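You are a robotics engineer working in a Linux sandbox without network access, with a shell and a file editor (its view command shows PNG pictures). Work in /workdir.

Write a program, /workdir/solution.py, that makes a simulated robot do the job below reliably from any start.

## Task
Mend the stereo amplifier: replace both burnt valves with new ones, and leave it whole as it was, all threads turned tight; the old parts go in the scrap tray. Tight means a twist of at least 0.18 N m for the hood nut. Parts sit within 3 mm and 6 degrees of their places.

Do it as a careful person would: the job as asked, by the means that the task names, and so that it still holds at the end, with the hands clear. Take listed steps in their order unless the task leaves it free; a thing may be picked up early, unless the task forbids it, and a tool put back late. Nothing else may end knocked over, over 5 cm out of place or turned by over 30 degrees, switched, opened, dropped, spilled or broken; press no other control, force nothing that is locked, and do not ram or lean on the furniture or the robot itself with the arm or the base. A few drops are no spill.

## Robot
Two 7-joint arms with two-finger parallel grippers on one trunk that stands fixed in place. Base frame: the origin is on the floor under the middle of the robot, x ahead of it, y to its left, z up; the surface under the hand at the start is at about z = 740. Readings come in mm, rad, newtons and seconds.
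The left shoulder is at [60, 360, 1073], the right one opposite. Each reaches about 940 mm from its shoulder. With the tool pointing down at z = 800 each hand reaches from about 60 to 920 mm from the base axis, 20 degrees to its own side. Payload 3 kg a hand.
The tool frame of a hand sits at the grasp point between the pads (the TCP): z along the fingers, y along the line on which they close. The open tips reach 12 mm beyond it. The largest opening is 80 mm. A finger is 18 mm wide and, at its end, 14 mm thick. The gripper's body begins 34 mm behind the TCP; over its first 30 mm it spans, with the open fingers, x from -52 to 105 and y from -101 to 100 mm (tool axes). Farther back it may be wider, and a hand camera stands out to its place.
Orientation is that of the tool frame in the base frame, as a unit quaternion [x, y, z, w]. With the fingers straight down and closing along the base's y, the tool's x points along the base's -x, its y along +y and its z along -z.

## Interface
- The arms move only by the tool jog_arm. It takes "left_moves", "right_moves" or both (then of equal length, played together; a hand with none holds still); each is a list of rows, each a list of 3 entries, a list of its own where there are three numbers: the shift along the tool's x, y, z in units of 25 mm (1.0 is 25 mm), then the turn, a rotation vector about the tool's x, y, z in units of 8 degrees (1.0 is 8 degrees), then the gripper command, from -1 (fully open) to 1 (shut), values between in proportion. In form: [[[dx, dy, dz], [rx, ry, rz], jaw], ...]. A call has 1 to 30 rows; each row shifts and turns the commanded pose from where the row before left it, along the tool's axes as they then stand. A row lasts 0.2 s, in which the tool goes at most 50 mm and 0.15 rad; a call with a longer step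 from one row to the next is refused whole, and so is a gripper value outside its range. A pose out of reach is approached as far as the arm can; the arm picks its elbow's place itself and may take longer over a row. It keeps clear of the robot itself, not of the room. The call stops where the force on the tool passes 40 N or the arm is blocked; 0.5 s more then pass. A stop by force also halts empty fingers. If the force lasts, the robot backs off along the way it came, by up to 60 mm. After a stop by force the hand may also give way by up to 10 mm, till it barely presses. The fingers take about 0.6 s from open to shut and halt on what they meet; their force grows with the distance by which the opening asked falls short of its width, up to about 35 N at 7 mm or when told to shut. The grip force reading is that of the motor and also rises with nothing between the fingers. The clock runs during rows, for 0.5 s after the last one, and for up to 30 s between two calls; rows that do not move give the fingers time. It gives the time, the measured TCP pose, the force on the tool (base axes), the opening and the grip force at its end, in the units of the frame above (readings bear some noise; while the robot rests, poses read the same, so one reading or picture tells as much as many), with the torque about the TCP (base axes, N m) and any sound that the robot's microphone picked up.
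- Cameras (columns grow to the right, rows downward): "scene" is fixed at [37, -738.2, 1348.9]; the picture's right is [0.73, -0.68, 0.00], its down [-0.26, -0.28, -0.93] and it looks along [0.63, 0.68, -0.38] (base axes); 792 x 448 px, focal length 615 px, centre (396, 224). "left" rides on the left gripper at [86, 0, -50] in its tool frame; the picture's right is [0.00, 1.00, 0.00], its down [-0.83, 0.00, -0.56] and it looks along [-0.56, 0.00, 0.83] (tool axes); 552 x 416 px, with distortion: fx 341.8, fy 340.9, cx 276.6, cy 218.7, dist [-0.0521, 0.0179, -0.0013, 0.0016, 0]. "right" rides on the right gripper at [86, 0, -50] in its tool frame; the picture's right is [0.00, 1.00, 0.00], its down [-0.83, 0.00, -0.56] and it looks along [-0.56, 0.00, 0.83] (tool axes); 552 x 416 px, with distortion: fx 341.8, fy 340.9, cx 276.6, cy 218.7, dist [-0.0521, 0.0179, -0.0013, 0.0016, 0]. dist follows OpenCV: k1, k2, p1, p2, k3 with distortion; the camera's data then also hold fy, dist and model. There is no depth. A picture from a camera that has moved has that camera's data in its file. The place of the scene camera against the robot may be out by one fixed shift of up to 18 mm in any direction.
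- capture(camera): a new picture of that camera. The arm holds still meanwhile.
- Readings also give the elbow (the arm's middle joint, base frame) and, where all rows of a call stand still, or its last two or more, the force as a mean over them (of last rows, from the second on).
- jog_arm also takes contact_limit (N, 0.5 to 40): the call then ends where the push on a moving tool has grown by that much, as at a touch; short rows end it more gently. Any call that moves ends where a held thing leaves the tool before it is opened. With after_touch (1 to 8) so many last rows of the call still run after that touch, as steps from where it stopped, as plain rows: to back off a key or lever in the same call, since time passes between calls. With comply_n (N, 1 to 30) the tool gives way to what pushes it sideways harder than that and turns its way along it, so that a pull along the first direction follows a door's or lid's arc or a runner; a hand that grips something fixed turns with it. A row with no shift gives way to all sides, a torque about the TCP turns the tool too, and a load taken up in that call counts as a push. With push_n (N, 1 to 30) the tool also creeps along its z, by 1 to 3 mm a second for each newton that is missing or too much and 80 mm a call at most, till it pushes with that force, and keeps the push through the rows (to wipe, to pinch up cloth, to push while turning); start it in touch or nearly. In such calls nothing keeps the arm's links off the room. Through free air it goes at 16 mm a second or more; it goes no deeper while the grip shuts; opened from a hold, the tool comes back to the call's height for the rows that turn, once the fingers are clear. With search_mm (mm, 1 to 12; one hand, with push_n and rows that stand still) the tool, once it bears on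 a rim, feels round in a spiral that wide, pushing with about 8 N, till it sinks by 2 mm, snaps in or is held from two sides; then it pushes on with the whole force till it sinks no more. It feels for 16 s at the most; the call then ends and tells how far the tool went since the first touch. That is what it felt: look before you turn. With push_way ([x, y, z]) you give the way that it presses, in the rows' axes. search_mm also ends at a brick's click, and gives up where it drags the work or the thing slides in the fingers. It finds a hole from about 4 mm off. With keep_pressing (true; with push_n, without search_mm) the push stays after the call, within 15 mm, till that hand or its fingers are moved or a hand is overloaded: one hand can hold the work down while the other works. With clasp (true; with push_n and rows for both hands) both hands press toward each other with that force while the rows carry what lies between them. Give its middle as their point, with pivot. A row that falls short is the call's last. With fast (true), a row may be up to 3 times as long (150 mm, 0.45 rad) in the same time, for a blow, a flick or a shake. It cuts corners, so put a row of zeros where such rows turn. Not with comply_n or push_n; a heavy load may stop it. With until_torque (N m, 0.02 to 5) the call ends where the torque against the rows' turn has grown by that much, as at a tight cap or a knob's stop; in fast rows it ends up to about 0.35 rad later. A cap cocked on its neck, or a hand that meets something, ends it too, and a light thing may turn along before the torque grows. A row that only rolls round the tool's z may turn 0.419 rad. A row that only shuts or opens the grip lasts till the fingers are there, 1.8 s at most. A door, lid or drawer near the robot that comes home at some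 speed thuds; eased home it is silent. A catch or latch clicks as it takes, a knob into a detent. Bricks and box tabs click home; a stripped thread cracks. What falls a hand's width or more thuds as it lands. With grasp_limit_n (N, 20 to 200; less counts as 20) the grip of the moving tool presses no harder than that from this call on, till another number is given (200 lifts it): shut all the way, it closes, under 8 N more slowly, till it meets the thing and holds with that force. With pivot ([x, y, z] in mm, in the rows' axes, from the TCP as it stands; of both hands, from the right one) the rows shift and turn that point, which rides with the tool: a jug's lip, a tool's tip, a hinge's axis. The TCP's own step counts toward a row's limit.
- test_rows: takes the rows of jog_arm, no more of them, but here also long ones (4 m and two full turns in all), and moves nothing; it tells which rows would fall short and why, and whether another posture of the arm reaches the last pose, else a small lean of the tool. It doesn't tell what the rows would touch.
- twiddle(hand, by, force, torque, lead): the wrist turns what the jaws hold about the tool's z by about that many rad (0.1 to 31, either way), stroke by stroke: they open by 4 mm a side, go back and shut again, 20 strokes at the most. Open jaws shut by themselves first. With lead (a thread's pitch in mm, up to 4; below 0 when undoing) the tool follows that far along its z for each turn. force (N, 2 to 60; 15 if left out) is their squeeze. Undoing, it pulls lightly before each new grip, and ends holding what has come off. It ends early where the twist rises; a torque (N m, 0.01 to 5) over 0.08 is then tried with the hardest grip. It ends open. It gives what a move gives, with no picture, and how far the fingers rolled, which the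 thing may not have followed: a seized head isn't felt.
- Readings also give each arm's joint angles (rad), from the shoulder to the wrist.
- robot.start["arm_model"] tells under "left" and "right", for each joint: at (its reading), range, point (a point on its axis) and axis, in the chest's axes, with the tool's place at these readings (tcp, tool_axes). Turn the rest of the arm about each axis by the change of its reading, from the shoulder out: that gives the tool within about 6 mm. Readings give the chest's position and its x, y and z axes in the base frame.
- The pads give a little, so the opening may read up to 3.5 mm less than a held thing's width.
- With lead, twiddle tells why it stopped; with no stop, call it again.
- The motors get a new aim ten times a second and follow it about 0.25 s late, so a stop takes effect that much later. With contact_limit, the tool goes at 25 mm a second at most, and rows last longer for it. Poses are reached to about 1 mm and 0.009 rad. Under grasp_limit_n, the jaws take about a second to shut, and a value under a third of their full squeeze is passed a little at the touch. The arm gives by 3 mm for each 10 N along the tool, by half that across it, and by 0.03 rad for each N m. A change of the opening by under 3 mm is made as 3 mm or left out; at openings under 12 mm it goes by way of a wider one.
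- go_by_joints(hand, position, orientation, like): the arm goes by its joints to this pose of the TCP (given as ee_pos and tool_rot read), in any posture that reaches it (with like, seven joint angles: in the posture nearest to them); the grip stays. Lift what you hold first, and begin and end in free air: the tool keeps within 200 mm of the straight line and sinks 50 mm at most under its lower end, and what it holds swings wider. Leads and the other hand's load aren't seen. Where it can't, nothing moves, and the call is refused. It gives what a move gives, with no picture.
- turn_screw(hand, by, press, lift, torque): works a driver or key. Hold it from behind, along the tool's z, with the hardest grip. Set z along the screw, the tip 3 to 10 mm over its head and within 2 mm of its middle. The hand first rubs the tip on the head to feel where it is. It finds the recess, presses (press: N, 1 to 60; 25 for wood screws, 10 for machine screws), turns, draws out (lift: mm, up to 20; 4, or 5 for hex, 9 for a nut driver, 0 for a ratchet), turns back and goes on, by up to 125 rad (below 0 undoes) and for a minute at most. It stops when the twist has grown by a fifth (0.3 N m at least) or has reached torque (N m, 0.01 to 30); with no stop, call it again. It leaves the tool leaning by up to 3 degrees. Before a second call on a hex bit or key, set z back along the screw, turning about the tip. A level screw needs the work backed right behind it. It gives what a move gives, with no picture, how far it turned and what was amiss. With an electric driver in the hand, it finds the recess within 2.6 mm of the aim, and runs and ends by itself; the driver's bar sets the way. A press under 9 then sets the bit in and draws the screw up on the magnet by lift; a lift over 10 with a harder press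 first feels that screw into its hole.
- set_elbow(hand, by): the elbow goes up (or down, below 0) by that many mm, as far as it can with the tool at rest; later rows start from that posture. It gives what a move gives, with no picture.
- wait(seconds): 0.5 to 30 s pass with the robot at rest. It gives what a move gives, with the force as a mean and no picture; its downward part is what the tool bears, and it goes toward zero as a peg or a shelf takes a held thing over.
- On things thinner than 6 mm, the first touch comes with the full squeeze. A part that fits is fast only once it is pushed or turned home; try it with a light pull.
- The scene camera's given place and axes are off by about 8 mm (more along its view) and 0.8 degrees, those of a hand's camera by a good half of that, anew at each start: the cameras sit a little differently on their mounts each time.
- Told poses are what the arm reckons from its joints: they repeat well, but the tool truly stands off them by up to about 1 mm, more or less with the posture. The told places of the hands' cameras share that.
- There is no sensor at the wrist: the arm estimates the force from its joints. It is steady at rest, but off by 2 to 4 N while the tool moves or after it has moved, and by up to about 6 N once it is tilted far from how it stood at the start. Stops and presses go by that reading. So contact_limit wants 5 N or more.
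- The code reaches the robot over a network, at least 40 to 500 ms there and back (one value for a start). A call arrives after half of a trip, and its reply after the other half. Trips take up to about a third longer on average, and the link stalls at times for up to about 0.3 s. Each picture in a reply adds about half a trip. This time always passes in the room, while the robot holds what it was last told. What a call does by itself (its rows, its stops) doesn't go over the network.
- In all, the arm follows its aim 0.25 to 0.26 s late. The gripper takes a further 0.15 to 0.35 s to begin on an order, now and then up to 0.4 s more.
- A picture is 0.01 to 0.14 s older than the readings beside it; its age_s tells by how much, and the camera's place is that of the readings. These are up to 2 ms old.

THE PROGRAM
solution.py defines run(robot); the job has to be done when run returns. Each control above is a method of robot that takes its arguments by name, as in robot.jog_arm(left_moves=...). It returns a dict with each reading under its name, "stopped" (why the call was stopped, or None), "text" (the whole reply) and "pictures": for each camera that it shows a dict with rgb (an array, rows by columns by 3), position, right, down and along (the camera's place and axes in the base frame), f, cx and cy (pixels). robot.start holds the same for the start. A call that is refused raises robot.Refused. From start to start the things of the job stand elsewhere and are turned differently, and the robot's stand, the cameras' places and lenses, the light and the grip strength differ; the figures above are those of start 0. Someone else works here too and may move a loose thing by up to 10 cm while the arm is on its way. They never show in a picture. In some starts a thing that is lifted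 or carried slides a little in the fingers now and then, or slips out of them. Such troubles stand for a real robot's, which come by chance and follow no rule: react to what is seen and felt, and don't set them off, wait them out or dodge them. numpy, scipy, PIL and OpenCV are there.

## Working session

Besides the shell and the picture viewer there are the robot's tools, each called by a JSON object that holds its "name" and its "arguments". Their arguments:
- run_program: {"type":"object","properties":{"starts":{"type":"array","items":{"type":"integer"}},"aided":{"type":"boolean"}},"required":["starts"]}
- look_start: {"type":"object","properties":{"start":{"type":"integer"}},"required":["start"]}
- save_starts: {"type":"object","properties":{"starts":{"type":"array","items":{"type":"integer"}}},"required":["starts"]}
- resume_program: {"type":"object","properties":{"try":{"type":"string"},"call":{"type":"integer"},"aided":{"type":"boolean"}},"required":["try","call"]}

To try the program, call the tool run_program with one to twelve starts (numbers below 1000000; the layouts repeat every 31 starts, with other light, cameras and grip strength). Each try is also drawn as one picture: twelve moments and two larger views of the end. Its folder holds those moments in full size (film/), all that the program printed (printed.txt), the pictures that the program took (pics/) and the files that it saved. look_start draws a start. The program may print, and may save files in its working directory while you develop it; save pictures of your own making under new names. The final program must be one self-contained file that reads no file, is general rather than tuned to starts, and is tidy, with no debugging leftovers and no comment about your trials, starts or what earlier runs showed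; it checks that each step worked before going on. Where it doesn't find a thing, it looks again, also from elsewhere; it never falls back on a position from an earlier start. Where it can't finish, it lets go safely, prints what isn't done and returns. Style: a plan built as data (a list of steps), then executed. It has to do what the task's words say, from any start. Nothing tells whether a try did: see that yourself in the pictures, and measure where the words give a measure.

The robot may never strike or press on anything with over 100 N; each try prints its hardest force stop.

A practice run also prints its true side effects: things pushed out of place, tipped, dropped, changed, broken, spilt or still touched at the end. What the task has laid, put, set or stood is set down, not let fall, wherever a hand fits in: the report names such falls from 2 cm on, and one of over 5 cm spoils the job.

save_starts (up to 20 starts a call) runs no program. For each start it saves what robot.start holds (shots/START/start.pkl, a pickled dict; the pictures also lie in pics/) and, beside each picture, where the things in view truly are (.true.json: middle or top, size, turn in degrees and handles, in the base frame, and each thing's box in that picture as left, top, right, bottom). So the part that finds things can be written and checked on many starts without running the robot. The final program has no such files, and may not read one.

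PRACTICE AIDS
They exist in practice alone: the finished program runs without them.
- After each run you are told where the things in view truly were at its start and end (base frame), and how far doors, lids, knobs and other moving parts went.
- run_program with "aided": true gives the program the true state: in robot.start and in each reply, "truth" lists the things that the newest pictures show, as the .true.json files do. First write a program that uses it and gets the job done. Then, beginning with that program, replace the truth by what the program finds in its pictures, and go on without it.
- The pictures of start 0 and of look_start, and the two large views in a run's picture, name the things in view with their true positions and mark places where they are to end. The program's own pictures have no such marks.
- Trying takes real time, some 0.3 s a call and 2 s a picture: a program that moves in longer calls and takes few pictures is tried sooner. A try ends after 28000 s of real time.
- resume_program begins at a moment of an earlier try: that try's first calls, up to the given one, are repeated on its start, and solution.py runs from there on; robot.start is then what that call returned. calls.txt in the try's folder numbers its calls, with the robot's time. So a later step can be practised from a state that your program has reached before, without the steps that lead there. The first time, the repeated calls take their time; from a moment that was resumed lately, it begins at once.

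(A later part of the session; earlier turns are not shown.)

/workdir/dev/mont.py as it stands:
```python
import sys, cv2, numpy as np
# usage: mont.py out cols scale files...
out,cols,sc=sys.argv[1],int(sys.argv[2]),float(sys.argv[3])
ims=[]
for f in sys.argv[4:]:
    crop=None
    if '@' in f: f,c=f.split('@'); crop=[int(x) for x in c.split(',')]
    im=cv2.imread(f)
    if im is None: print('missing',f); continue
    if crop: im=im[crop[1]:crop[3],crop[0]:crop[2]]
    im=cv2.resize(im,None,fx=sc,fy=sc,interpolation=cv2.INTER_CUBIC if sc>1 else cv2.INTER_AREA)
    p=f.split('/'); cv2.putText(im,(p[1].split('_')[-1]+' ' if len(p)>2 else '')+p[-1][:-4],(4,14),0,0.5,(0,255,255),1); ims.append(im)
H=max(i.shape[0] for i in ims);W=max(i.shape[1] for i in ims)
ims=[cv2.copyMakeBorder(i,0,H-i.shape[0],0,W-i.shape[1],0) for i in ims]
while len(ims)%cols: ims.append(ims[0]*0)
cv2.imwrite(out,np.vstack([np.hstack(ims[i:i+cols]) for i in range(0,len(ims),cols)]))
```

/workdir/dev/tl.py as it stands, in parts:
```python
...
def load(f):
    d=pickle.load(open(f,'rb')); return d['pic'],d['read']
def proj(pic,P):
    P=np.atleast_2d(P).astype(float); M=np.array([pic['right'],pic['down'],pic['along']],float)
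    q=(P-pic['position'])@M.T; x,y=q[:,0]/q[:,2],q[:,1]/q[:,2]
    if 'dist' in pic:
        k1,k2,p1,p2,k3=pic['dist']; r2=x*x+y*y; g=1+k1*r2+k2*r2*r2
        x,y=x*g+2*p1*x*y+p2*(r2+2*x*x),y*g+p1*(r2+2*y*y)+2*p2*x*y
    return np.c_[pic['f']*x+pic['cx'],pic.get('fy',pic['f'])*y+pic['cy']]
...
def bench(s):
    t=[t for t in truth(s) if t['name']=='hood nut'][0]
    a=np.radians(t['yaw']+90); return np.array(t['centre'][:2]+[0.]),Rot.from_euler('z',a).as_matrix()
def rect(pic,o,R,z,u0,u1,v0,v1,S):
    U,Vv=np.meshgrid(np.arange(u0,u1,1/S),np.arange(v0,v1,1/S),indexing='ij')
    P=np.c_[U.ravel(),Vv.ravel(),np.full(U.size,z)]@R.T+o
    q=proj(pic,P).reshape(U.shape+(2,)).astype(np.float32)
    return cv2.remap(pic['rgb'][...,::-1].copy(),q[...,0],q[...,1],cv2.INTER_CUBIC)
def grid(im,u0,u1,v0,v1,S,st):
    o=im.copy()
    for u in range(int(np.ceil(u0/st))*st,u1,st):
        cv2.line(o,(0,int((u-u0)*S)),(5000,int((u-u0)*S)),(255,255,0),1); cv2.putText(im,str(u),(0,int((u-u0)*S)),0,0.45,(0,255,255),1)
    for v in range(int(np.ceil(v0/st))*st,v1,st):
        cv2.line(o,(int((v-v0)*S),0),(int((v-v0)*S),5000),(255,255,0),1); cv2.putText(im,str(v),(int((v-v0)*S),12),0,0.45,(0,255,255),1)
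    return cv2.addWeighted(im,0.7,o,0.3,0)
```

View /workdir/v/a.png

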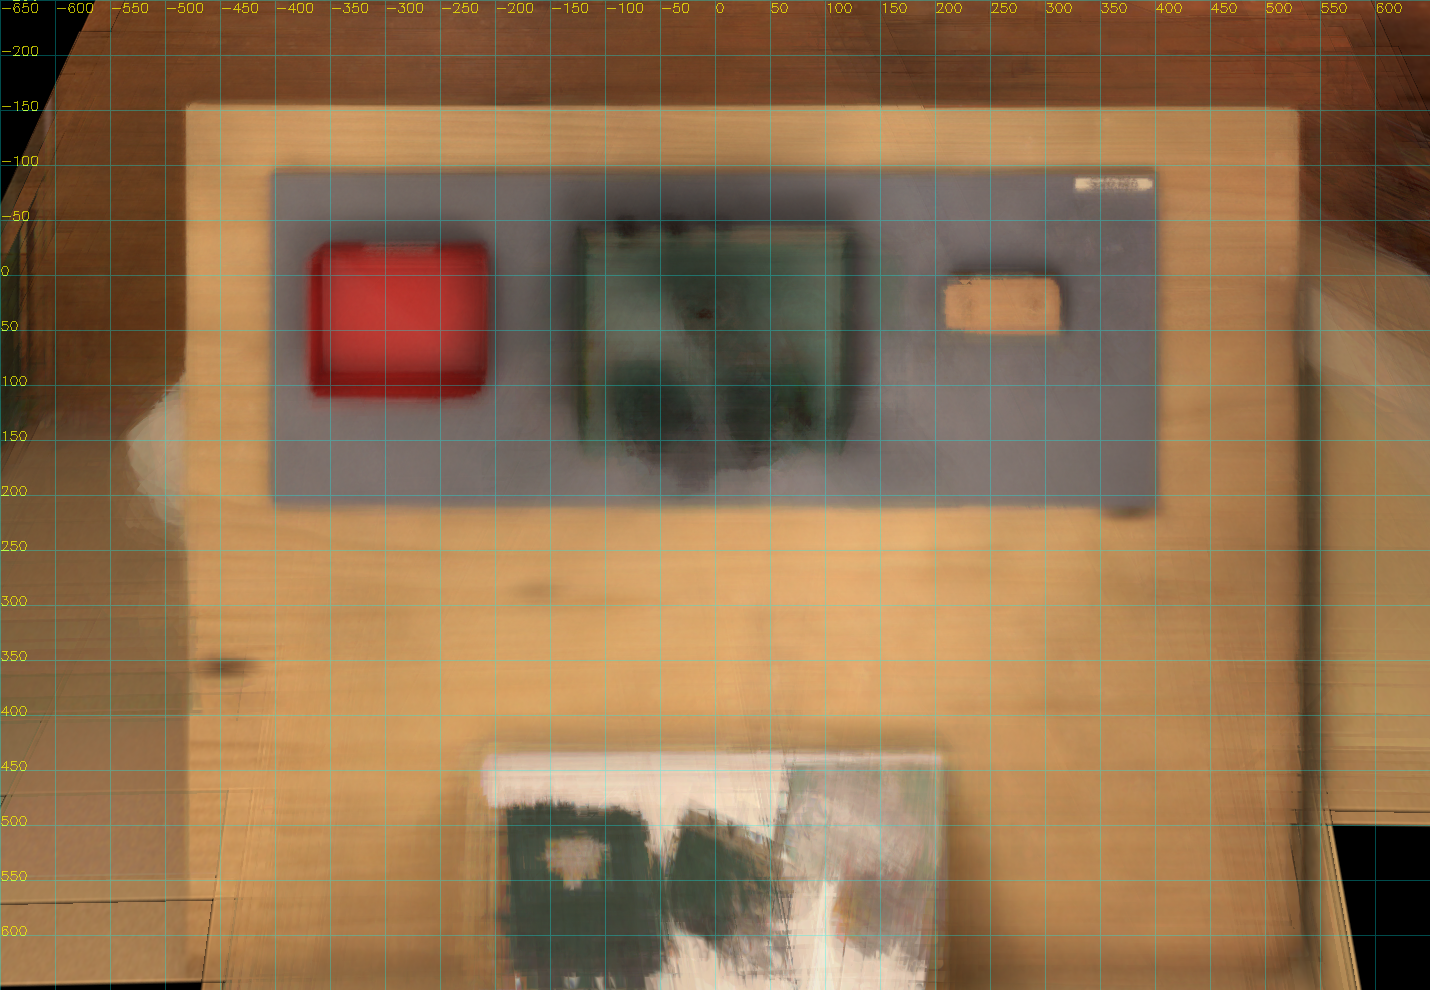

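```bash
cd /workdir; python3 - <<'EOF'
import sys; sys.path.insert(0,'/workdir/dev')
from tl import *
o,R=bench(3)
def tri(obs):
    A=np.zeros((3,3));b=np.zeros(3)
    for f,uv in obs:
        pic,_=load(f); K=np.array([[pic['f'],0,pic['cx']],[0,pic['fy'],pic['cy']],[0,0,1]])
        n=cv2.undistortPoints(np.array([[uv]],float),K,pic['dist'])[0,0]
        d=n[0]*pic['right']+n[1]*pic['down']+pic['along']; d/=np.linalg.norm(d)
        M=np.eye(3)-np.outer(d,d);A+=M;b+=M@pic['position']
    return np.linalg.solve(A,b)-o
ims=[]
for f,z in (('runs/006_start3/e0.pkl',798),('runs/003_start3/n2.pkl',855)):
    pic,_=load(f); box=(-80,140,-150,150);S=2.6
    ims.append(grid(rect(pic,o,R,z,*box,S),*box,S,20))
cv2.imwrite('v/a.png',np.hstack(ims))
EOF
python3 dev/mont.py v/b.png 3 1.0 runs/003_start3/n1.png runs/003_start3/n4.png runs/005_start3/c8.png
```

```text
(no output)
```

View /workdir/v/a.png

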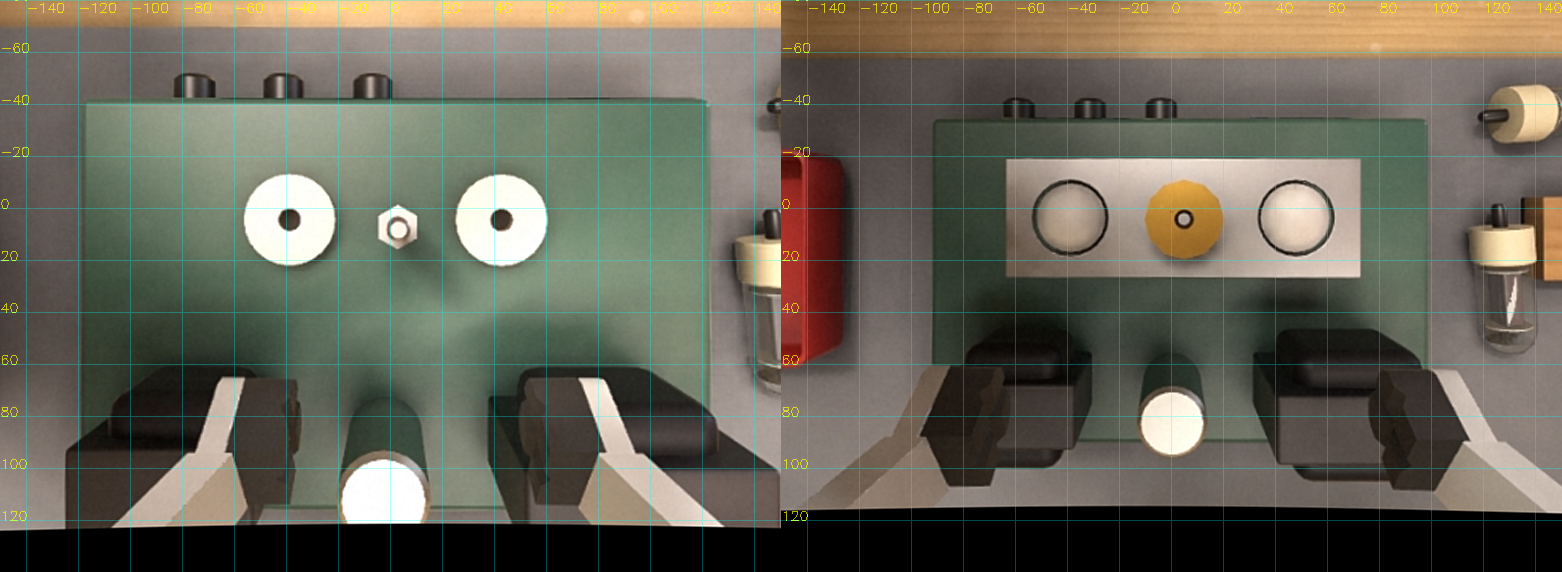

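```bash
cd /workdir; cat > dev/fit0.py <<'EOF'
import sys; sys.path.insert(0,'/workdir/dev')
from tl import *
from scipy.optimize import least_squares
def camx(pic,c):
    # c: t(3) in camera axes, rot(3) deg, f scale %, cx, cy
    M=np.array([pic['right'],pic['down'],pic['along']],float).T
    M2=M@Rot.from_rotvec(np.radians(c[3:6])).as_matrix()
    p=dict(pic); p['position']=pic['position']+M@c[:3]; p['right'],p['down'],p['along']=M2.T
    p['f']=pic['f']*(1+c[6]/100);p['fy']=pic['fy']*(1+c[6]/100);p['cx']=pic['cx']+c[7];p['cy']=pic['cy']+c[8]
    return p
def line(a,b,n=12):
    a,b=np.array(a,float),np.array(b,float); t=(np.arange(n)+.5)/n
    return a+t[:,None]*(b-a),np.tile((b-a)/np.linalg.norm(b-a),(n,1))
def circ(c,r,n=16):
    t=np.arange(n)*2*np.pi/n
    return np.array(c)+r*np.c_[np.cos(t),np.sin(t),0*t],np.c_[-np.sin(t),np.cos(t),0*t]
def rectg(u0,u1,v0,v1,z,n=12,m=6):
    return [line((u0,v0+m,z),(u0,v1-m,z),n),line((u1,v0+m,z),(u1,v1-m,z),n),line((u0+m,v0,z),(u1-m,v0,z),n),line((u0+m,v1,z),(u1-m,v1,z),n)]
def search(img,p,n,L):
    s=np.arange(-L-1,L+1.01,0.5); t=np.c_[-n[:,1],n[:,0]]
    prof=0
    for k in (-1,0,1):
        q=(p[:,None]+s[None,:,None]*n[:,None]+k*t[:,None]).astype(np.float32)
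        prof=prof+cv2.remap(img,q[...,0],q[...,1],cv2.INTER_LINEAR)/3
    g=np.linalg.norm(prof[:,4:]-prof[:,:-4],axis=2); s=s[2:-2]
    w=g*np.exp(-0.5*(s/L)**2); i=np.clip(w.argmax(1),1,len(s)-2); r=np.arange(len(p))
    a,b,c=g[r,i-1],g[r,i],g[r,i+1]
    off=np.clip(0.5*(a-c)/np.minimum(a-2*b+c,-1e-6),-1,1)
    ok=(b>8)&(p[:,0]>L)&(p[:,0]<552-L)&(p[:,1]>L)&(p[:,1]<310)
    return s[i]+0.5*off,ok
def fit(model,x,prior,sig,Ls):
    for L in Ls:
        G=model(x); tg=[]
        for img,p,n in G:
            d,ok=search(img,p,n,L); tg.append((p+d[:,None]*n,n,ok))
        def res(x):
            return np.concatenate([((p-t)*n).sum(1)[ok] for (_,p,_),(t,n,ok) in zip(model(x),tg)])
        for it in range(2):
            r=res(x); J=np.array([(res(x+1e-3*e)-r)/1e-3 for e in np.eye(len(x))]).T
            for k in range(4):
                rr=r if k==0 else r+J@dx
                w=1/(1+(rr/max(0.4,L/4))**2)/0.5**2
                H=J.T@(w[:,None]*J)+np.diag(1/sig**2)
                dx=-np.linalg.solve(H,J.T@(w*r)+(x-prior)/sig**2)
            x=x+dx
    r=res(x); print('n',len(r),'med',np.median(abs(r)),'inl',np.mean(abs(r)<0.7))
    return x,np.sqrt(np.diag(np.linalg.inv(H))),tg
def p2(pic,P,T):
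    p=proj(pic,P); t=proj(pic,P+0.1*T)-p; t/=np.linalg.norm(t,axis=1)[:,None]+1e-12
    return p,np.c_[-t[:,1],t[:,0]]
if __name__=='__main__':
    o,R=bench(3)
    F=[('003','n1',1),('003','n2',1),('003','n3',1),('003','n4',1),('004','a0',1),('005','c0',1),('005','c3',1),('006','e0',0),('006','d02',0),('006','e1',0),('005','c7',2),('005','c2',2)]
    pics=[load(f'runs/{r}_start3/{n}.pkl')[0] for r,n,_ in F]; imgs=[p['rgb'].astype(np.float32) for p in pics]
    names='u0 u1 hv z rs rh rhood'.split()
    def model(x):
        c=x[:9]; u0,u1,hv,z,rs,rh,rho=x[9:16]; G=[]
        for i,(pic,img,(_,_,k)) in enumerate(zip(pics,imgs,F)):
            p=dict(pic); p['position']=pic['position']+x[16+3*i:19+3*i]; p=camx(p,c)
            E=rectg(u0,u1,-hv,hv,z) if k<2 else []
            if k==1: E+=rectg(-22,22,-66,66,873,m=2)+[circ((0,s*42,873),rho) for s in (1,-1)]
            if k==0: E+=[circ((0,s*42,804),r) for s in (1,-1) for r in (rs,rh)]
            E+=rectg(-95,205,-400,400,748,30)[1:]
            if k==2: E+=rectg(-35,85,-355,-205,783,m=10)
            P=np.vstack([e[0] for e in E])+o;T=np.vstack([e[1] for e in E])
            G.append((img,)+p2(p,P,T))
        return G
    x0=np.r_[np.zeros(9),-49,120,130,795,18,4.5,14,np.zeros(3*len(F))]
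    sig=np.r_[5,5,5,1,1,1,3,3,3,3,3,.3,8,2,1,1,np.full(3*len(F),0.4)]
    x,s,tg=fit(model,x0,x0,sig,(20,16,12,10,8,6,4,3,2,2))
    print(x[:9],s[:9]);print(dict(zip(names,x[9:16].round(2))),s[9:16]);print(x[16:].reshape(-1,3).T)
    ims=[]
    for (img,p,n),(t,_,ok) in list(zip(model(x),tg))[:9]:
        im=img[...,::-1].astype(np.uint8).copy()
        for a,k in zip(p,ok):
            if k: cv2.circle(im,tuple(np.round(a).astype(int)),1,(0,0,255),-1)
        ims.append(im)
    cv2.imwrite('v/a.png',np.vstack([np.hstack(ims[i:i+3]) for i in (0,3,6)]))
EOF
time python3 dev/fit0.py
```

```text
n 1192 med 0.17224532378616506 inl 0.8666107382550335
[ -3.53  -3.11 -12.16  -0.28  -0.37  -0.02   0.05  -1.5    1.85] [0.16 0.14 0.3  0.1  0.05 0.01 0.14 0.44 0.58]
{'u0': np.float64(-50.25), 'u1': np.float64(133.83), 'hv': np.float64(130.52), 'z': np.float64(794.27), 'rs': np.float64(18.03), 'rh': np.float64(4.35), 'rhood': np.float64(14.2)} [0.06 0.2  0.09 0.11 0.04 0.03 0.02]
[[-0.97 -0.16 -0.37  0.36 -0.76 -0.66 -0.27 -1.22  0.09 -0.09 -1.07  1.63]
 [-0.07 -0.39 -0.28  0.57  0.06  1.58 -0.07  1.93  1.13 -0.37 -0.08  0.11]
 [ 0.05 -0.17 -0.52  0.25  0.05 -0.04  0.67  0.24 -0.73  0.17  0.86  0.13]]
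real	0m3.998s
user	0m6.115s
sys	0m0.124s
```

View /workdir/v/a.png

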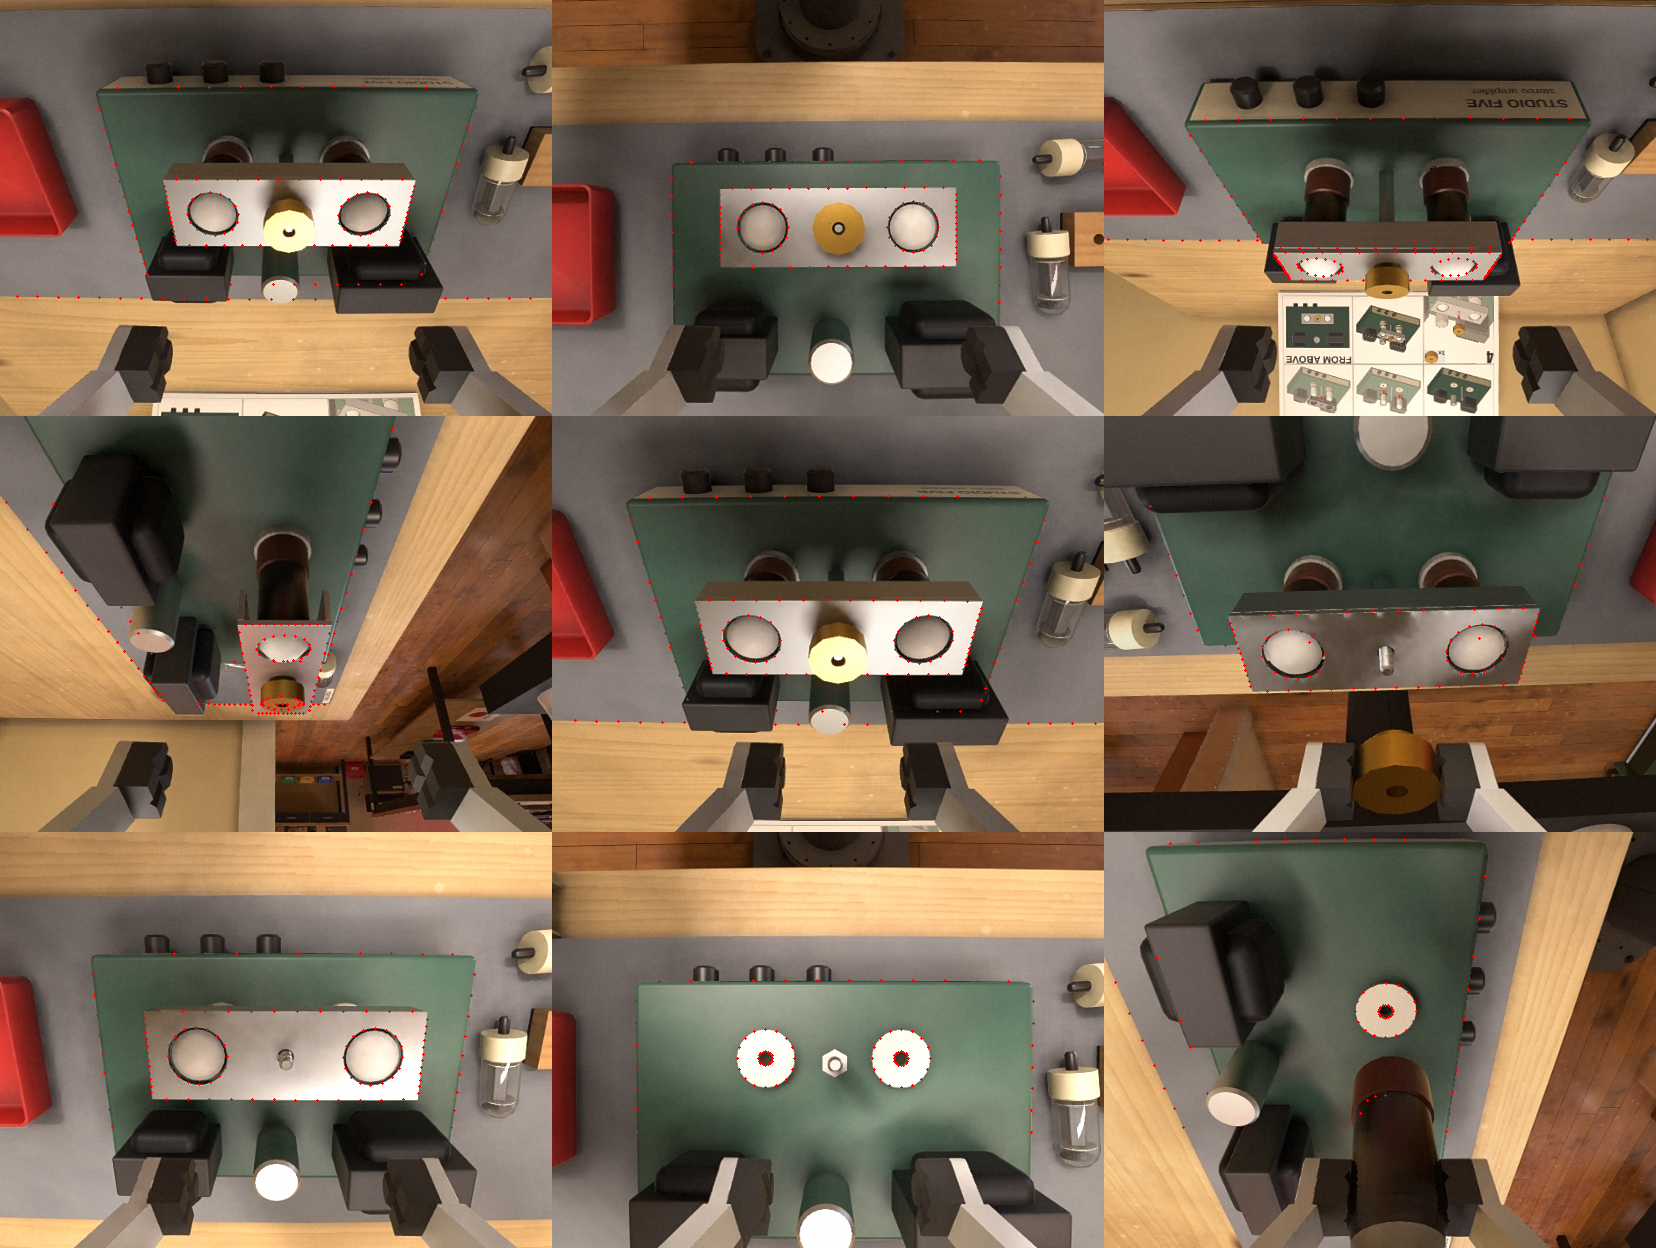

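```bash
cd /workdir; python3 - <<'EOF'
import cv2,numpy as np
a=cv2.imread('runs/003_start3/n1.png')[315:416,60:190]; b=cv2.imread('runs/003_start3/n1.png')[315:416,400:530]
c=cv2.imread('runs/005_start3/c2.png')[315:416,140:270]; d=cv2.imread('runs/005_start3/c2.png')[315:416,330:460]
S=6
def f(im,x0):
    im=cv2.resize(np.clip(255*(im/255.)**0.6,0,255).astype(np.uint8),None,fx=S,fy=S,interpolation=cv2.INTER_CUBIC)
    for x in range(x0,x0+130,10): cv2.putText(im,str(x),(int((x-x0+.5)*S),10),0,0.4,(255,0,0),1); cv2.line(im,(int((x-x0+.5)*S),10),(int((x-x0+.5)*S),20),(255,0,0))
    for y in range(320,416,10): cv2.putText(im,str(y),(10,int((y-315+.5)*S)),0,0.4,(255,0,0),1); cv2.line(im,(0,int((y-315+.5)*S)),(10,int((y-315+.5)*S)),(255,0,0))
    return im
cv2.imwrite('v/a.png',np.vstack([np.hstack([f(a,60),f(b,400)]),np.hstack([f(c,140),f(d,330)])]))
EOF
```

```text
(no output)
```

View /workdir/v/a.png

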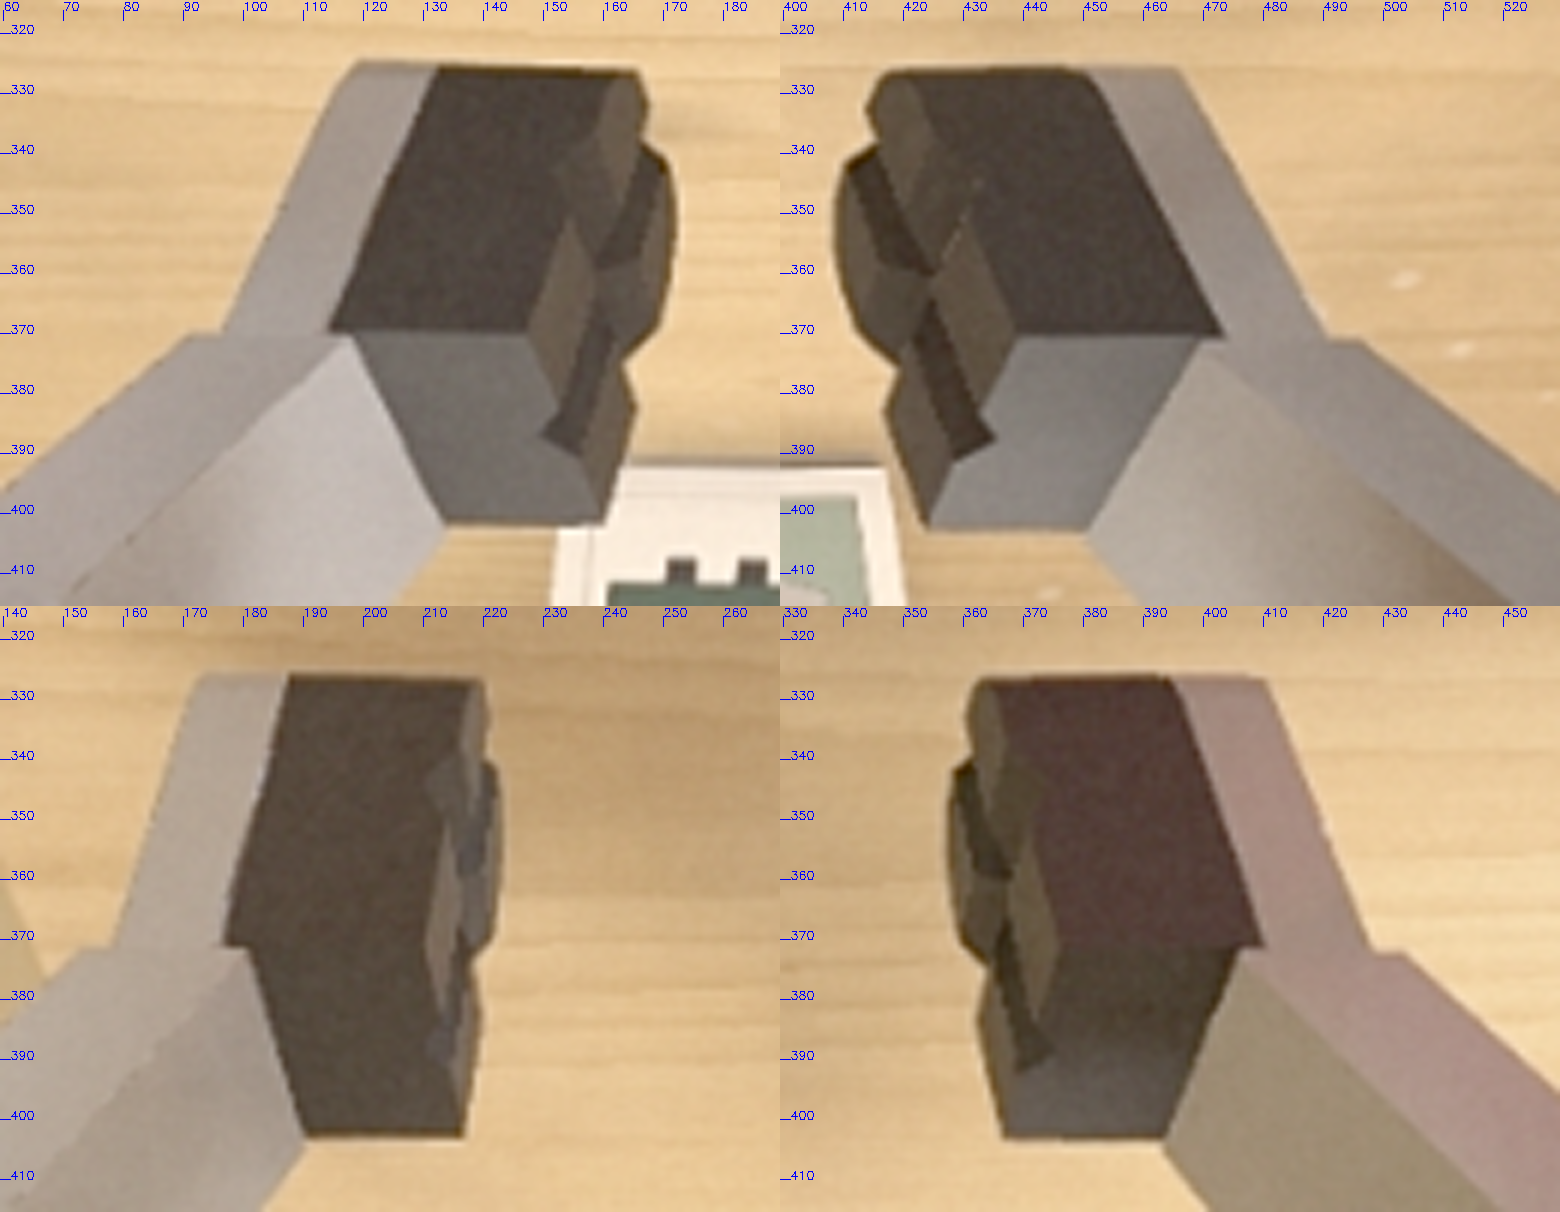

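```bash
mkdir -p /workdir/parts; cd /workdir; cat > parts/10_geom.py <<'EOF'
import cv2
import numpy as np
from scipy.spatial.transform import Rotation


# ---------------------------------------------------------------- geometry

X, Y, Z = np.eye(3)
DOWN = np.diag([-1.0, 1.0, -1.0])          # fingers down, closing along y


def vec(*values):
    return np.array(values, float)


def unit(v):
    return v / np.linalg.norm(v, axis=-1, keepdims=True)


def turn(axis, degrees):
    return Rotation.from_rotvec(np.radians(degrees) * np.asarray(axis, float)).as_matrix()


def angle_between(a, b):
    return np.degrees(np.arccos(np.clip(np.dot(unit(a), unit(b)), -1, 1)))


def swing(a, b):
    """Rotation vector of the shortest turn from direction a to direction b."""
    axis = np.cross(a, b)
    size = np.linalg.norm(axis)
    return axis / size * np.arctan2(size, np.dot(a, b)) if size > 1e-9 else np.zeros(3)


class Pose:
    """A place p (mm) and axes R (columns)."""

    def __init__(self, p=(0, 0, 0), R=np.eye(3)):
        self.p, self.R = np.array(p, float), np.array(R, float)

    def __matmul__(self, other):
        return Pose(self.p + self.R @ other.p, self.R @ other.R)

    def __call__(self, points):
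        return np.asarray(points, float) @ self.R.T + self.p

    def inverse(self):
        return Pose(-self.R.T @ self.p, self.R.T)

    def shifted(self, by):
        return Pose(self.p + by, self.R)

    def nudged(self, six):
        """Shifted (mm) and turned (degrees) along its own axes."""
        return self @ Pose(six[:3], cv2.Rodrigues(np.radians(six[3:6]))[0])

    @property
    def yaw(self):
        return np.degrees(np.arctan2(self.R[1, 0], self.R[0, 0]))

    @property
    def axis(self):
        return self.R[:, 2]


def level(x, y, z, yaw):
    return Pose((x, y, z), turn(Z, yaw))


def along(p, axis):
    """A pose at p whose z is the given axis."""
    return Pose(p, cv2.Rodrigues(swing(Z, unit(axis)) if axis[2] > -0.999 else np.pi * X)[0])


def roll_between(a, b):
    """The roll about the tool's z (rad) that is left when a's z has been swung onto b's."""
    rest = (cv2.Rodrigues(swing(a.axis, b.axis))[0] @ a.R).T @ b.R
    return np.arctan2(rest[1, 0], rest[0, 0])


def sweep(a, b, step, roll=None, turn_step=0.14):
    """Poses on the straight way from a to b, b included; roll picks the way round."""
    tip = swing(a.axis, b.axis)
    roll = roll_between(a, b) if roll is None else roll
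    count = max(1, int(np.ceil(max(np.linalg.norm(b.p - a.p) / step,
                                   np.hypot(np.linalg.norm(tip), roll) / turn_step))))
    return [Pose(a.p + t * (b.p - a.p), cv2.Rodrigues(t * tip)[0] @ a.R @ cv2.Rodrigues(t * roll * Z)[0])
            for t in np.arange(1, count + 1) / count]


class Chain:
    """Kinematics of one arm, for many poses at a time."""

    REST = vec(0, 0.2, 0, 1.9, 0, 1.1, 0)

    def __init__(self, model, chest):
        self.at, self.limits = np.array(model["at"]), np.array(model["range"])
        self.points, self.axes = chest(model["point"]), unit(np.array(model["axis"]) @ chest.R.T)
        self.tool = chest @ Pose(model["tcp"], Rotation.from_matrix(np.array(model["tool_axes"]).T).as_matrix())
        self.shoulder = self.points[0]
        self.sense = np.sign(self.axes[6] @ self.tool.axis)      # of the last joint, per roll of the tool
        self.cross = [np.cross(np.eye(3), a) for a in self.axes]

    def forward(self, q):
        R, t = np.tile(np.eye(3), (len(q), 1, 1)), np.zeros((len(q), 3))
        points, axes = [], []
        for point, axis, K, a in zip(self.points, self.axes, self.cross, (q - self.at).T):
            points.append(R @ point + t)
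            axes.append(R @ axis)
            R = R @ (np.eye(3) + np.sin(a)[:, None, None] * K + (1 - np.cos(a))[:, None, None] * (K @ K))
            t = points[-1] - R @ point
        return R @ self.tool.p + t, R @ self.tool.R, np.stack(points, 1), np.stack(axes, 1)

    def solve(self, poses):
        """Joint angles, reachability with room to spare, and joint places for each pose."""
        p, R = np.array([a.p for a in poses]), np.array([a.R for a in poses])
        rest = np.tile(self.REST, (len(p), 1))
        way = p - 200 * R[:, :, 2] - self.shoulder
        rest[:, 0] = 0.6 * np.arctan2(way[:, 1], way[:, 0]) * self.axes[0, 2]
        q = rest.copy()
        for i in range(30):
            here, axes_here, points, axes = self.forward(q)
            roll = np.arctan2(np.sum(axes_here[:, :, 1] * R[:, :, 0], 1), np.sum(axes_here[:, :, 0] * R[:, :, 0], 1))
            error = np.hstack([(p - here) / 400, np.cross(axes_here[:, :, 2], R[:, :, 2])])
            J = np.concatenate([np.cross(axes, here[:, None] - points) / 400, axes], 2)[:, :6]
            J[:, :, 3:] -= np.sum(J[:, :, 3:] * axes_here[:, None, :, 2], 2, keepdims=True) * axes_here[:, None, :, 2]
            pull = (rest - q)[:, :6] * vec(0.3, 0, 0.3, 0, 0.1, 0) * (i < 24)
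            error_left = error - np.einsum("nij,ni->nj", J, pull)
            push = np.linalg.solve(J.transpose(0, 2, 1) @ J + 2e-3 * np.eye(6), error_left[..., None])
            q[:, :6] = np.clip(q[:, :6] + np.clip((J @ push)[..., 0] + pull, -0.35, 0.35),
                               self.limits[:6, 0] + 0.08, self.limits[:6, 1] - 0.08)
            q[:, 3] = np.maximum(q[:, 3], 0.68)
            q[:, 6] += self.sense * roll
        middle, half = self.limits[6].mean(), np.ptp(self.limits[6]) / 2
        q[:, 6] = (q[:, 6] - middle + np.pi) % (2 * np.pi) - np.pi + middle
        reached = (np.linalg.norm(error, axis=1) < 0.004) & (abs(q[:, 6] - middle) < half - 0.15)
        return q, reached, points
EOF
cat > dev/mot.py <<'EOF'
import pickle
np.set_printoptions(precision=2, suppress=True, linewidth=160)
class Hand:
    def __init__(s,robot,name):
        s.r=robot; s.name=name; s.last=robot.start; s.aim=s.pose; s.jaw=float(np.clip(1-s.last[name+'_width']/40,-1,1)); s.truth=None
    @property
    def pose(s): return Pose(s.last[s.name+'_ee_pos'],Rotation.from_quat(s.last[s.name+'_tool_rot']).as_matrix())
    def rd(s,k): return np.array(s.last[s.name+'_'+k])
    def rep(s,what):
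        e=s.pose.p-s.aim.p; r=np.degrees(Rotation.from_matrix(s.pose.R@s.aim.R.T).as_rotvec())
        print(f"{s.last['time_s']} {s.name[0]} {what} p {s.pose.p} e {e} r {r} F {s.rd('ft_force')} T {s.rd('wrist_torque')} w {s.rd('width')} g {s.rd('gripper_force')}",s.last['stopped'] or '',
           {k:v for k,v in s.last.items() if not k.startswith(('left','right','chest','truth','pictures','text','time_s','stopped'))} or '')
    def rows(s,poses):
        out=[];a=s.aim
        for b in poses:
            d=a.inverse()@b; out.append([list(d.p/25),list(np.degrees(Rotation.from_matrix(d.R).as_rotvec())/8),s.jaw]); a=b
        return out
    def follow(s,poses,what='go',**k):
        for i in range(0,len(poses),30):
            s.last=s.r.jog_arm(**{s.name+'_moves':s.rows(poses[i:i+30])},**k); s.aim=poses[i:i+30][-1]
            if s.last['stopped'] or 'push_n' in k or 'comply_n' in k:
                s.rep(what); s.aim=s.pose; return s.last['stopped']
        s.rep(what)
    def go(s,*way,step=40,roll=None,**k):
        poses=[];a=s.aim
        for b in way: poses+=sweep(a,b,step,roll); a=b; roll=None
        return s.follow(poses,**k)
    def grip(s,w,**k):
        s.jaw=float(np.clip(1-w/40,-1,1)); s.follow([s.aim],what=f'grip{w}',**k)
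    def snap(s,name,cam=None):
        cam=cam or s.name; r=s.r.capture(camera=cam); pic=r['pictures'][cam]; s.truth=r.get('truth')
        cv2.imwrite(name+'.png',pic['rgb'][...,::-1]); pickle.dump(dict(pic=pic,read={**{k:v for k,v in s.last.items() if k!='pictures'},'truth':s.truth}),open(name+'.pkl','wb'))
    def thing(s,n): 
        t=[(t['centre'],t['yaw'],t['tilt']) for t in s.truth if t['name']==n]; print('   ',n,t); return t
EOF
cat > dev/e6.py <<'EOF'
def run(robot):
    L,R=Hand(robot,'left'),Hand(robot,'right')
    R.go(Pose((560,-330,1050),DOWN))
    L.go(Pose((560,230,950),DOWN)); L.snap('h0'); L.thing('new valve')
    for k,(c,d,y,a) in enumerate(((vec(548,222,764),unit(vec(0.07,1,0)),44,45),(vec(643,184,764),unit(vec(1,0.05,0)),-40,30))):
        # d points to the valve's top
        z=-np.cos(np.radians(a))*Z-np.sin(np.radians(a))*d; x=-np.cos(np.radians(a))*d+np.sin(np.radians(a))*Z
        G=Pose(c+12*d+2*Z,np.c_[x,np.cross(z,x),z])
        L.grip(50 if k==0 else 40)
        L.go(G.shifted(120*Z)); L.go(G.shifted(50*Z)); L.snap(f'h{k}1')
        if L.go(G,step=10,contact_limit=8): return
        L.snap(f'h{k}2'); L.grip(0); L.snap(f'h{k}3'); L.thing('new valve')
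        L.go(G.shifted(150*Z),step=25); L.snap(f'h{k}4'); L.thing('new valve')
        held=G.inverse()@along(c,d)
        T=Pose((0,0,0),turn(Z,-20 if k==0 else 20)@DOWN@turn(Y,-(90-a)))
        print('axis',T.R@held.axis)
        seat=T.shifted(vec(604,y,834)-T.R@held.p)
        L.go(Pose(seat.p+vec(0,60*(1-k),130),seat.R)); L.go(seat.shifted(25*Z)); L.snap(f'h{k}5'); L.snap(f'h{k}5s','scene'); t=L.thing('new valve')
        v=min(t,key=lambda t:np.linalg.norm(np.array(t[0])-(604,y,859)))
        seat=seat.shifted(vec(604,y,859)-v[0])
        for i in range(3):
            L.go(L.aim.shifted(seat.p+20*Z-L.pose.p))
        L.snap(f'h{k}6');L.thing('new valve')
        for i in range(9):
            L.go(L.aim.shifted(-3*Z),step=1.5)
        L.snap(f'h{k}7');L.thing('new valve')
        L.go(L.aim.shifted(5*Z),step=1.5)
        L.grip(40); L.go(L.aim.shifted(-30*L.aim.axis+30*Z),L.aim.shifted(-30*L.aim.axis+130*Z),step=20); L.snap(f'h{k}8');L.thing('new valve')
EOF
cat parts/10_geom.py dev/mot.py dev/e6.py > solution.py; tail -12 runs/006_start3/calls.txt
```

```text
94 324.1 s jog_arm
95 324.3 s capture
96 324.5 s capture
97 326.4 s jog_arm
98 327.9 s jog_arm
99 328.0 s capture
100 331.4 s jog_arm
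101 331.6 s capture
102 333.4 s jog_arm
103 333.6 s capture
104 334.8 s jog_arm
105 335.1 s capture
```

```bash
cd /workdir; sed -i 's/G=Pose(c+12\*d+2\*Z/G=Pose(c+(12+8*k)*d+2*Z/' dev/e6.py; cat parts/10_geom.py dev/mot.py dev/e6.py > solution.py
```

```text
(no output)
```

{"name": "resume_program", "arguments": {"try": "006_start3", "call": 99, "aided": true}}

```text
start 3: the program ran to its end; ended at 402 s after 67 calls; force stops 1, the hardest at 44 N; side effects: none; picture: runs/008_start3/film.png
truly, at the start (base frame, mm): valve hood middle [604.0, 2.0, 862.0], turned -90.0 degrees; new valve middle [545.0, 222.0, 764.0], turned 95.0 degrees; new valve middle [642.0, 192.0, 764.0], turned 5.0 degrees; hood nut middle [604.0, 2.0, 881.0], turned -90.0 degrees; burnt valve middle [604.0, 44.0, 834.0], turned -90.0 degrees; burnt valve middle [604.0, -40.0, 834.0], turned -90.0 degrees; scrap top [629.0, -278.0, 752.0], turned -90.0 degrees; scrap tray middle [629.0, -278.0, 765.0], turned -90.0 degrees; valve holder middle [619.0, 262.0, 758.0], turned -90.0 degrees; stereo amplifier middle [632.0, 2.0, 817.0], turned -90.0 degrees; kit board middle [659.0, 2.0, 744.0], turned -90.0 degrees
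truly, at the end (base frame, mm): valve hood middle [484.0, -290.0, 750.0], turned -90.0 degrees; hood nut middle [740.0, -350.0, 756.0], turned 95.0 degrees; burnt valve middle [616.0, -243.0, 768.0], turned -1.0 degrees; burnt valve middle [625.0, -313.0, 768.0], turned -35.0 degrees; scrap top [629.0, -278.0, 752.0], turned -90.0 degrees; stereo amplifier middle [632.0, 2.0, 817.0], turned -90.0 degrees; scrap tray middle [629.0, -278.0, 765.0], turned -90.0 degrees; kit board middle [659.0, 2.0, 744.0], turned -90.0 degrees
truly, parts that move: teal mailer right front ear turns from 90 (shut) to 0 (open) degrees: -0 at the start, -0 to -0 on the way, -0 at the end; teal mailer front wall turns from 90 (shut) to 0 (open) degrees: 0 at the start, 0 to 0 on the way, 0 at the end; teal mailer left front ear turns from 90 (shut) to 0 (open) degrees: -0 at the start, -0 to -0 on the way, -0 at the end
24.04   29.5 ] r [ -7.7    8.45 -28.74] F [-0.8  0.9 -0.5] T [ 0.32 -0.09 -0.27] w 0.0 g 33.6  {'stops so far': '1, the hardest at 44 N'}
    new valve [([651.0, 29.0, 813.0], -90.0, 92)]
387.6 l go p [ 577.1 -117.6  908.5] e [-191.78   23.44   29.5 ] r [ -7.76   8.44 -28.64] F [-0.6 -0.2 -0.1] T [ 0.25 -0.05 -0.21] w 0.0 g 34.0  {'stops so far': '1, the hardest at 44 N'}
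388.7 l go p [ 576.9 -117.9  905.1] e [-191.98   23.14   29.1 ] r [ -7.86   8.42 -28.7 ] F [-0.8 -0.3  0.1] T [ 0.26 -0.02 -0.08] w 0.0 g 34.2  {'stops so far': '1, the hardest at 44 N'}
389.7 l go p [ 576.3 -118.8  902.7] e [-192.58   22.24   29.7 ] r [ -7.86   8.42 -28.7 ] F [-0.4 -0.2  0. ] T [ 0.42  0.02 -0.04] w 0.0 g 34.2  {'stops so far': '1, the hardest at 44 N'}
390.8 l go p [ 576.4 -118.8  898.8] e [-192.48   22.24   28.8 ] r [ -7.86   8.42 -28.7 ] F [-0.2  0.6  0.2] T [ 0.25  0.21 -0.06] w 0.0 g 34.3  {'stops so far': '1, the hardest at 44 N'}
391.8 l go p [ 576.2 -119.1  896.6] e [-192.68   21.94   29.6 ] r [ -7.76   8.44 -28.64] F [ 0.3 -0.1  0.5] T [ 0.21  0.13 -0.05] w 0.0 g 34.4  {'stops so far': '1, the hardest at 44 N'}
392.9 l go p [ 575.5 -119.6  893.3] e [-193.38   21.44   29.3 ] r [ -7.76   8.44 -28.64] F [ 0.7  0.1 -0.2] T [ 0.28  0.07 -0.11] w 0.0 g 34.5  {'stops so far': '1, the hardest at 44 N'}
393.9 l go p [ 574.9 -119.4  889.8] e [-193.98   21.64   28.8 ] r [ -7.76   8.44 -28.64] F [-0.1  0.6  0.8] T [ 0.17  0.06 -0.05] w 0.0 g 34.6  {'stops so far': '1, the hardest at 44 N'}
395.0 l go p [ 573.9 -120.4  887.2] e [-194.98   20.64   29.2 ] r [ -7.86   8.42 -28.7 ] F [-0.2  1.6  0.5] T [ 0.13 -0.24 -0.26] w 0.0 g 34.2  {'stops so far': '1, the hardest at 44 N'}
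396.0 l go p [ 574.  -120.6  884.5] e [-194.88   20.44   29.5 ] r [ -7.76   8.44 -28.64] F [0.1 1.1 0.2] T [ 0.35  0.06 -0.19] w 0.0 g 33.8  {'stops so far': '1, the hardest at 44 N'}
    new valve [([651.0, 29.0, 813.0], -90.0, 92)]
397.8 l go p [ 574.8 -119.2  889.7] e [-194.08   21.84   29.7 ] r [ -7.76   8.44 -28.64] F [-0.4  0.8 -0.1] T [ 0.14  0.08 -0.43] w 0.0 g 34.1  {'stops so far': '1, the hardest at 44 N'}
399.2 l grip40 p [ 574.7 -119.3  889.6] e [-194.18   21.74   29.6 ] r [ -7.86   8.42 -28.7 ] F [-0.4  0.9 -0.1] T [ 0.13  0.08 -0.43] w 40.0 g 0.1  {'stops so far': '1, the hardest at 44 N'}
401.5 l go p [ 574.1 -101.9 1035.9] e [-170.37   48.02   30.9 ] r [ -7.72   8.56 -28.74] F [-0.3 -0.1  0.2] T [ 0.16  0.03 -0.16] w 40.0 g 0.1  {'stops so far': '1, the hardest at 44 N'}
    new valve []
```

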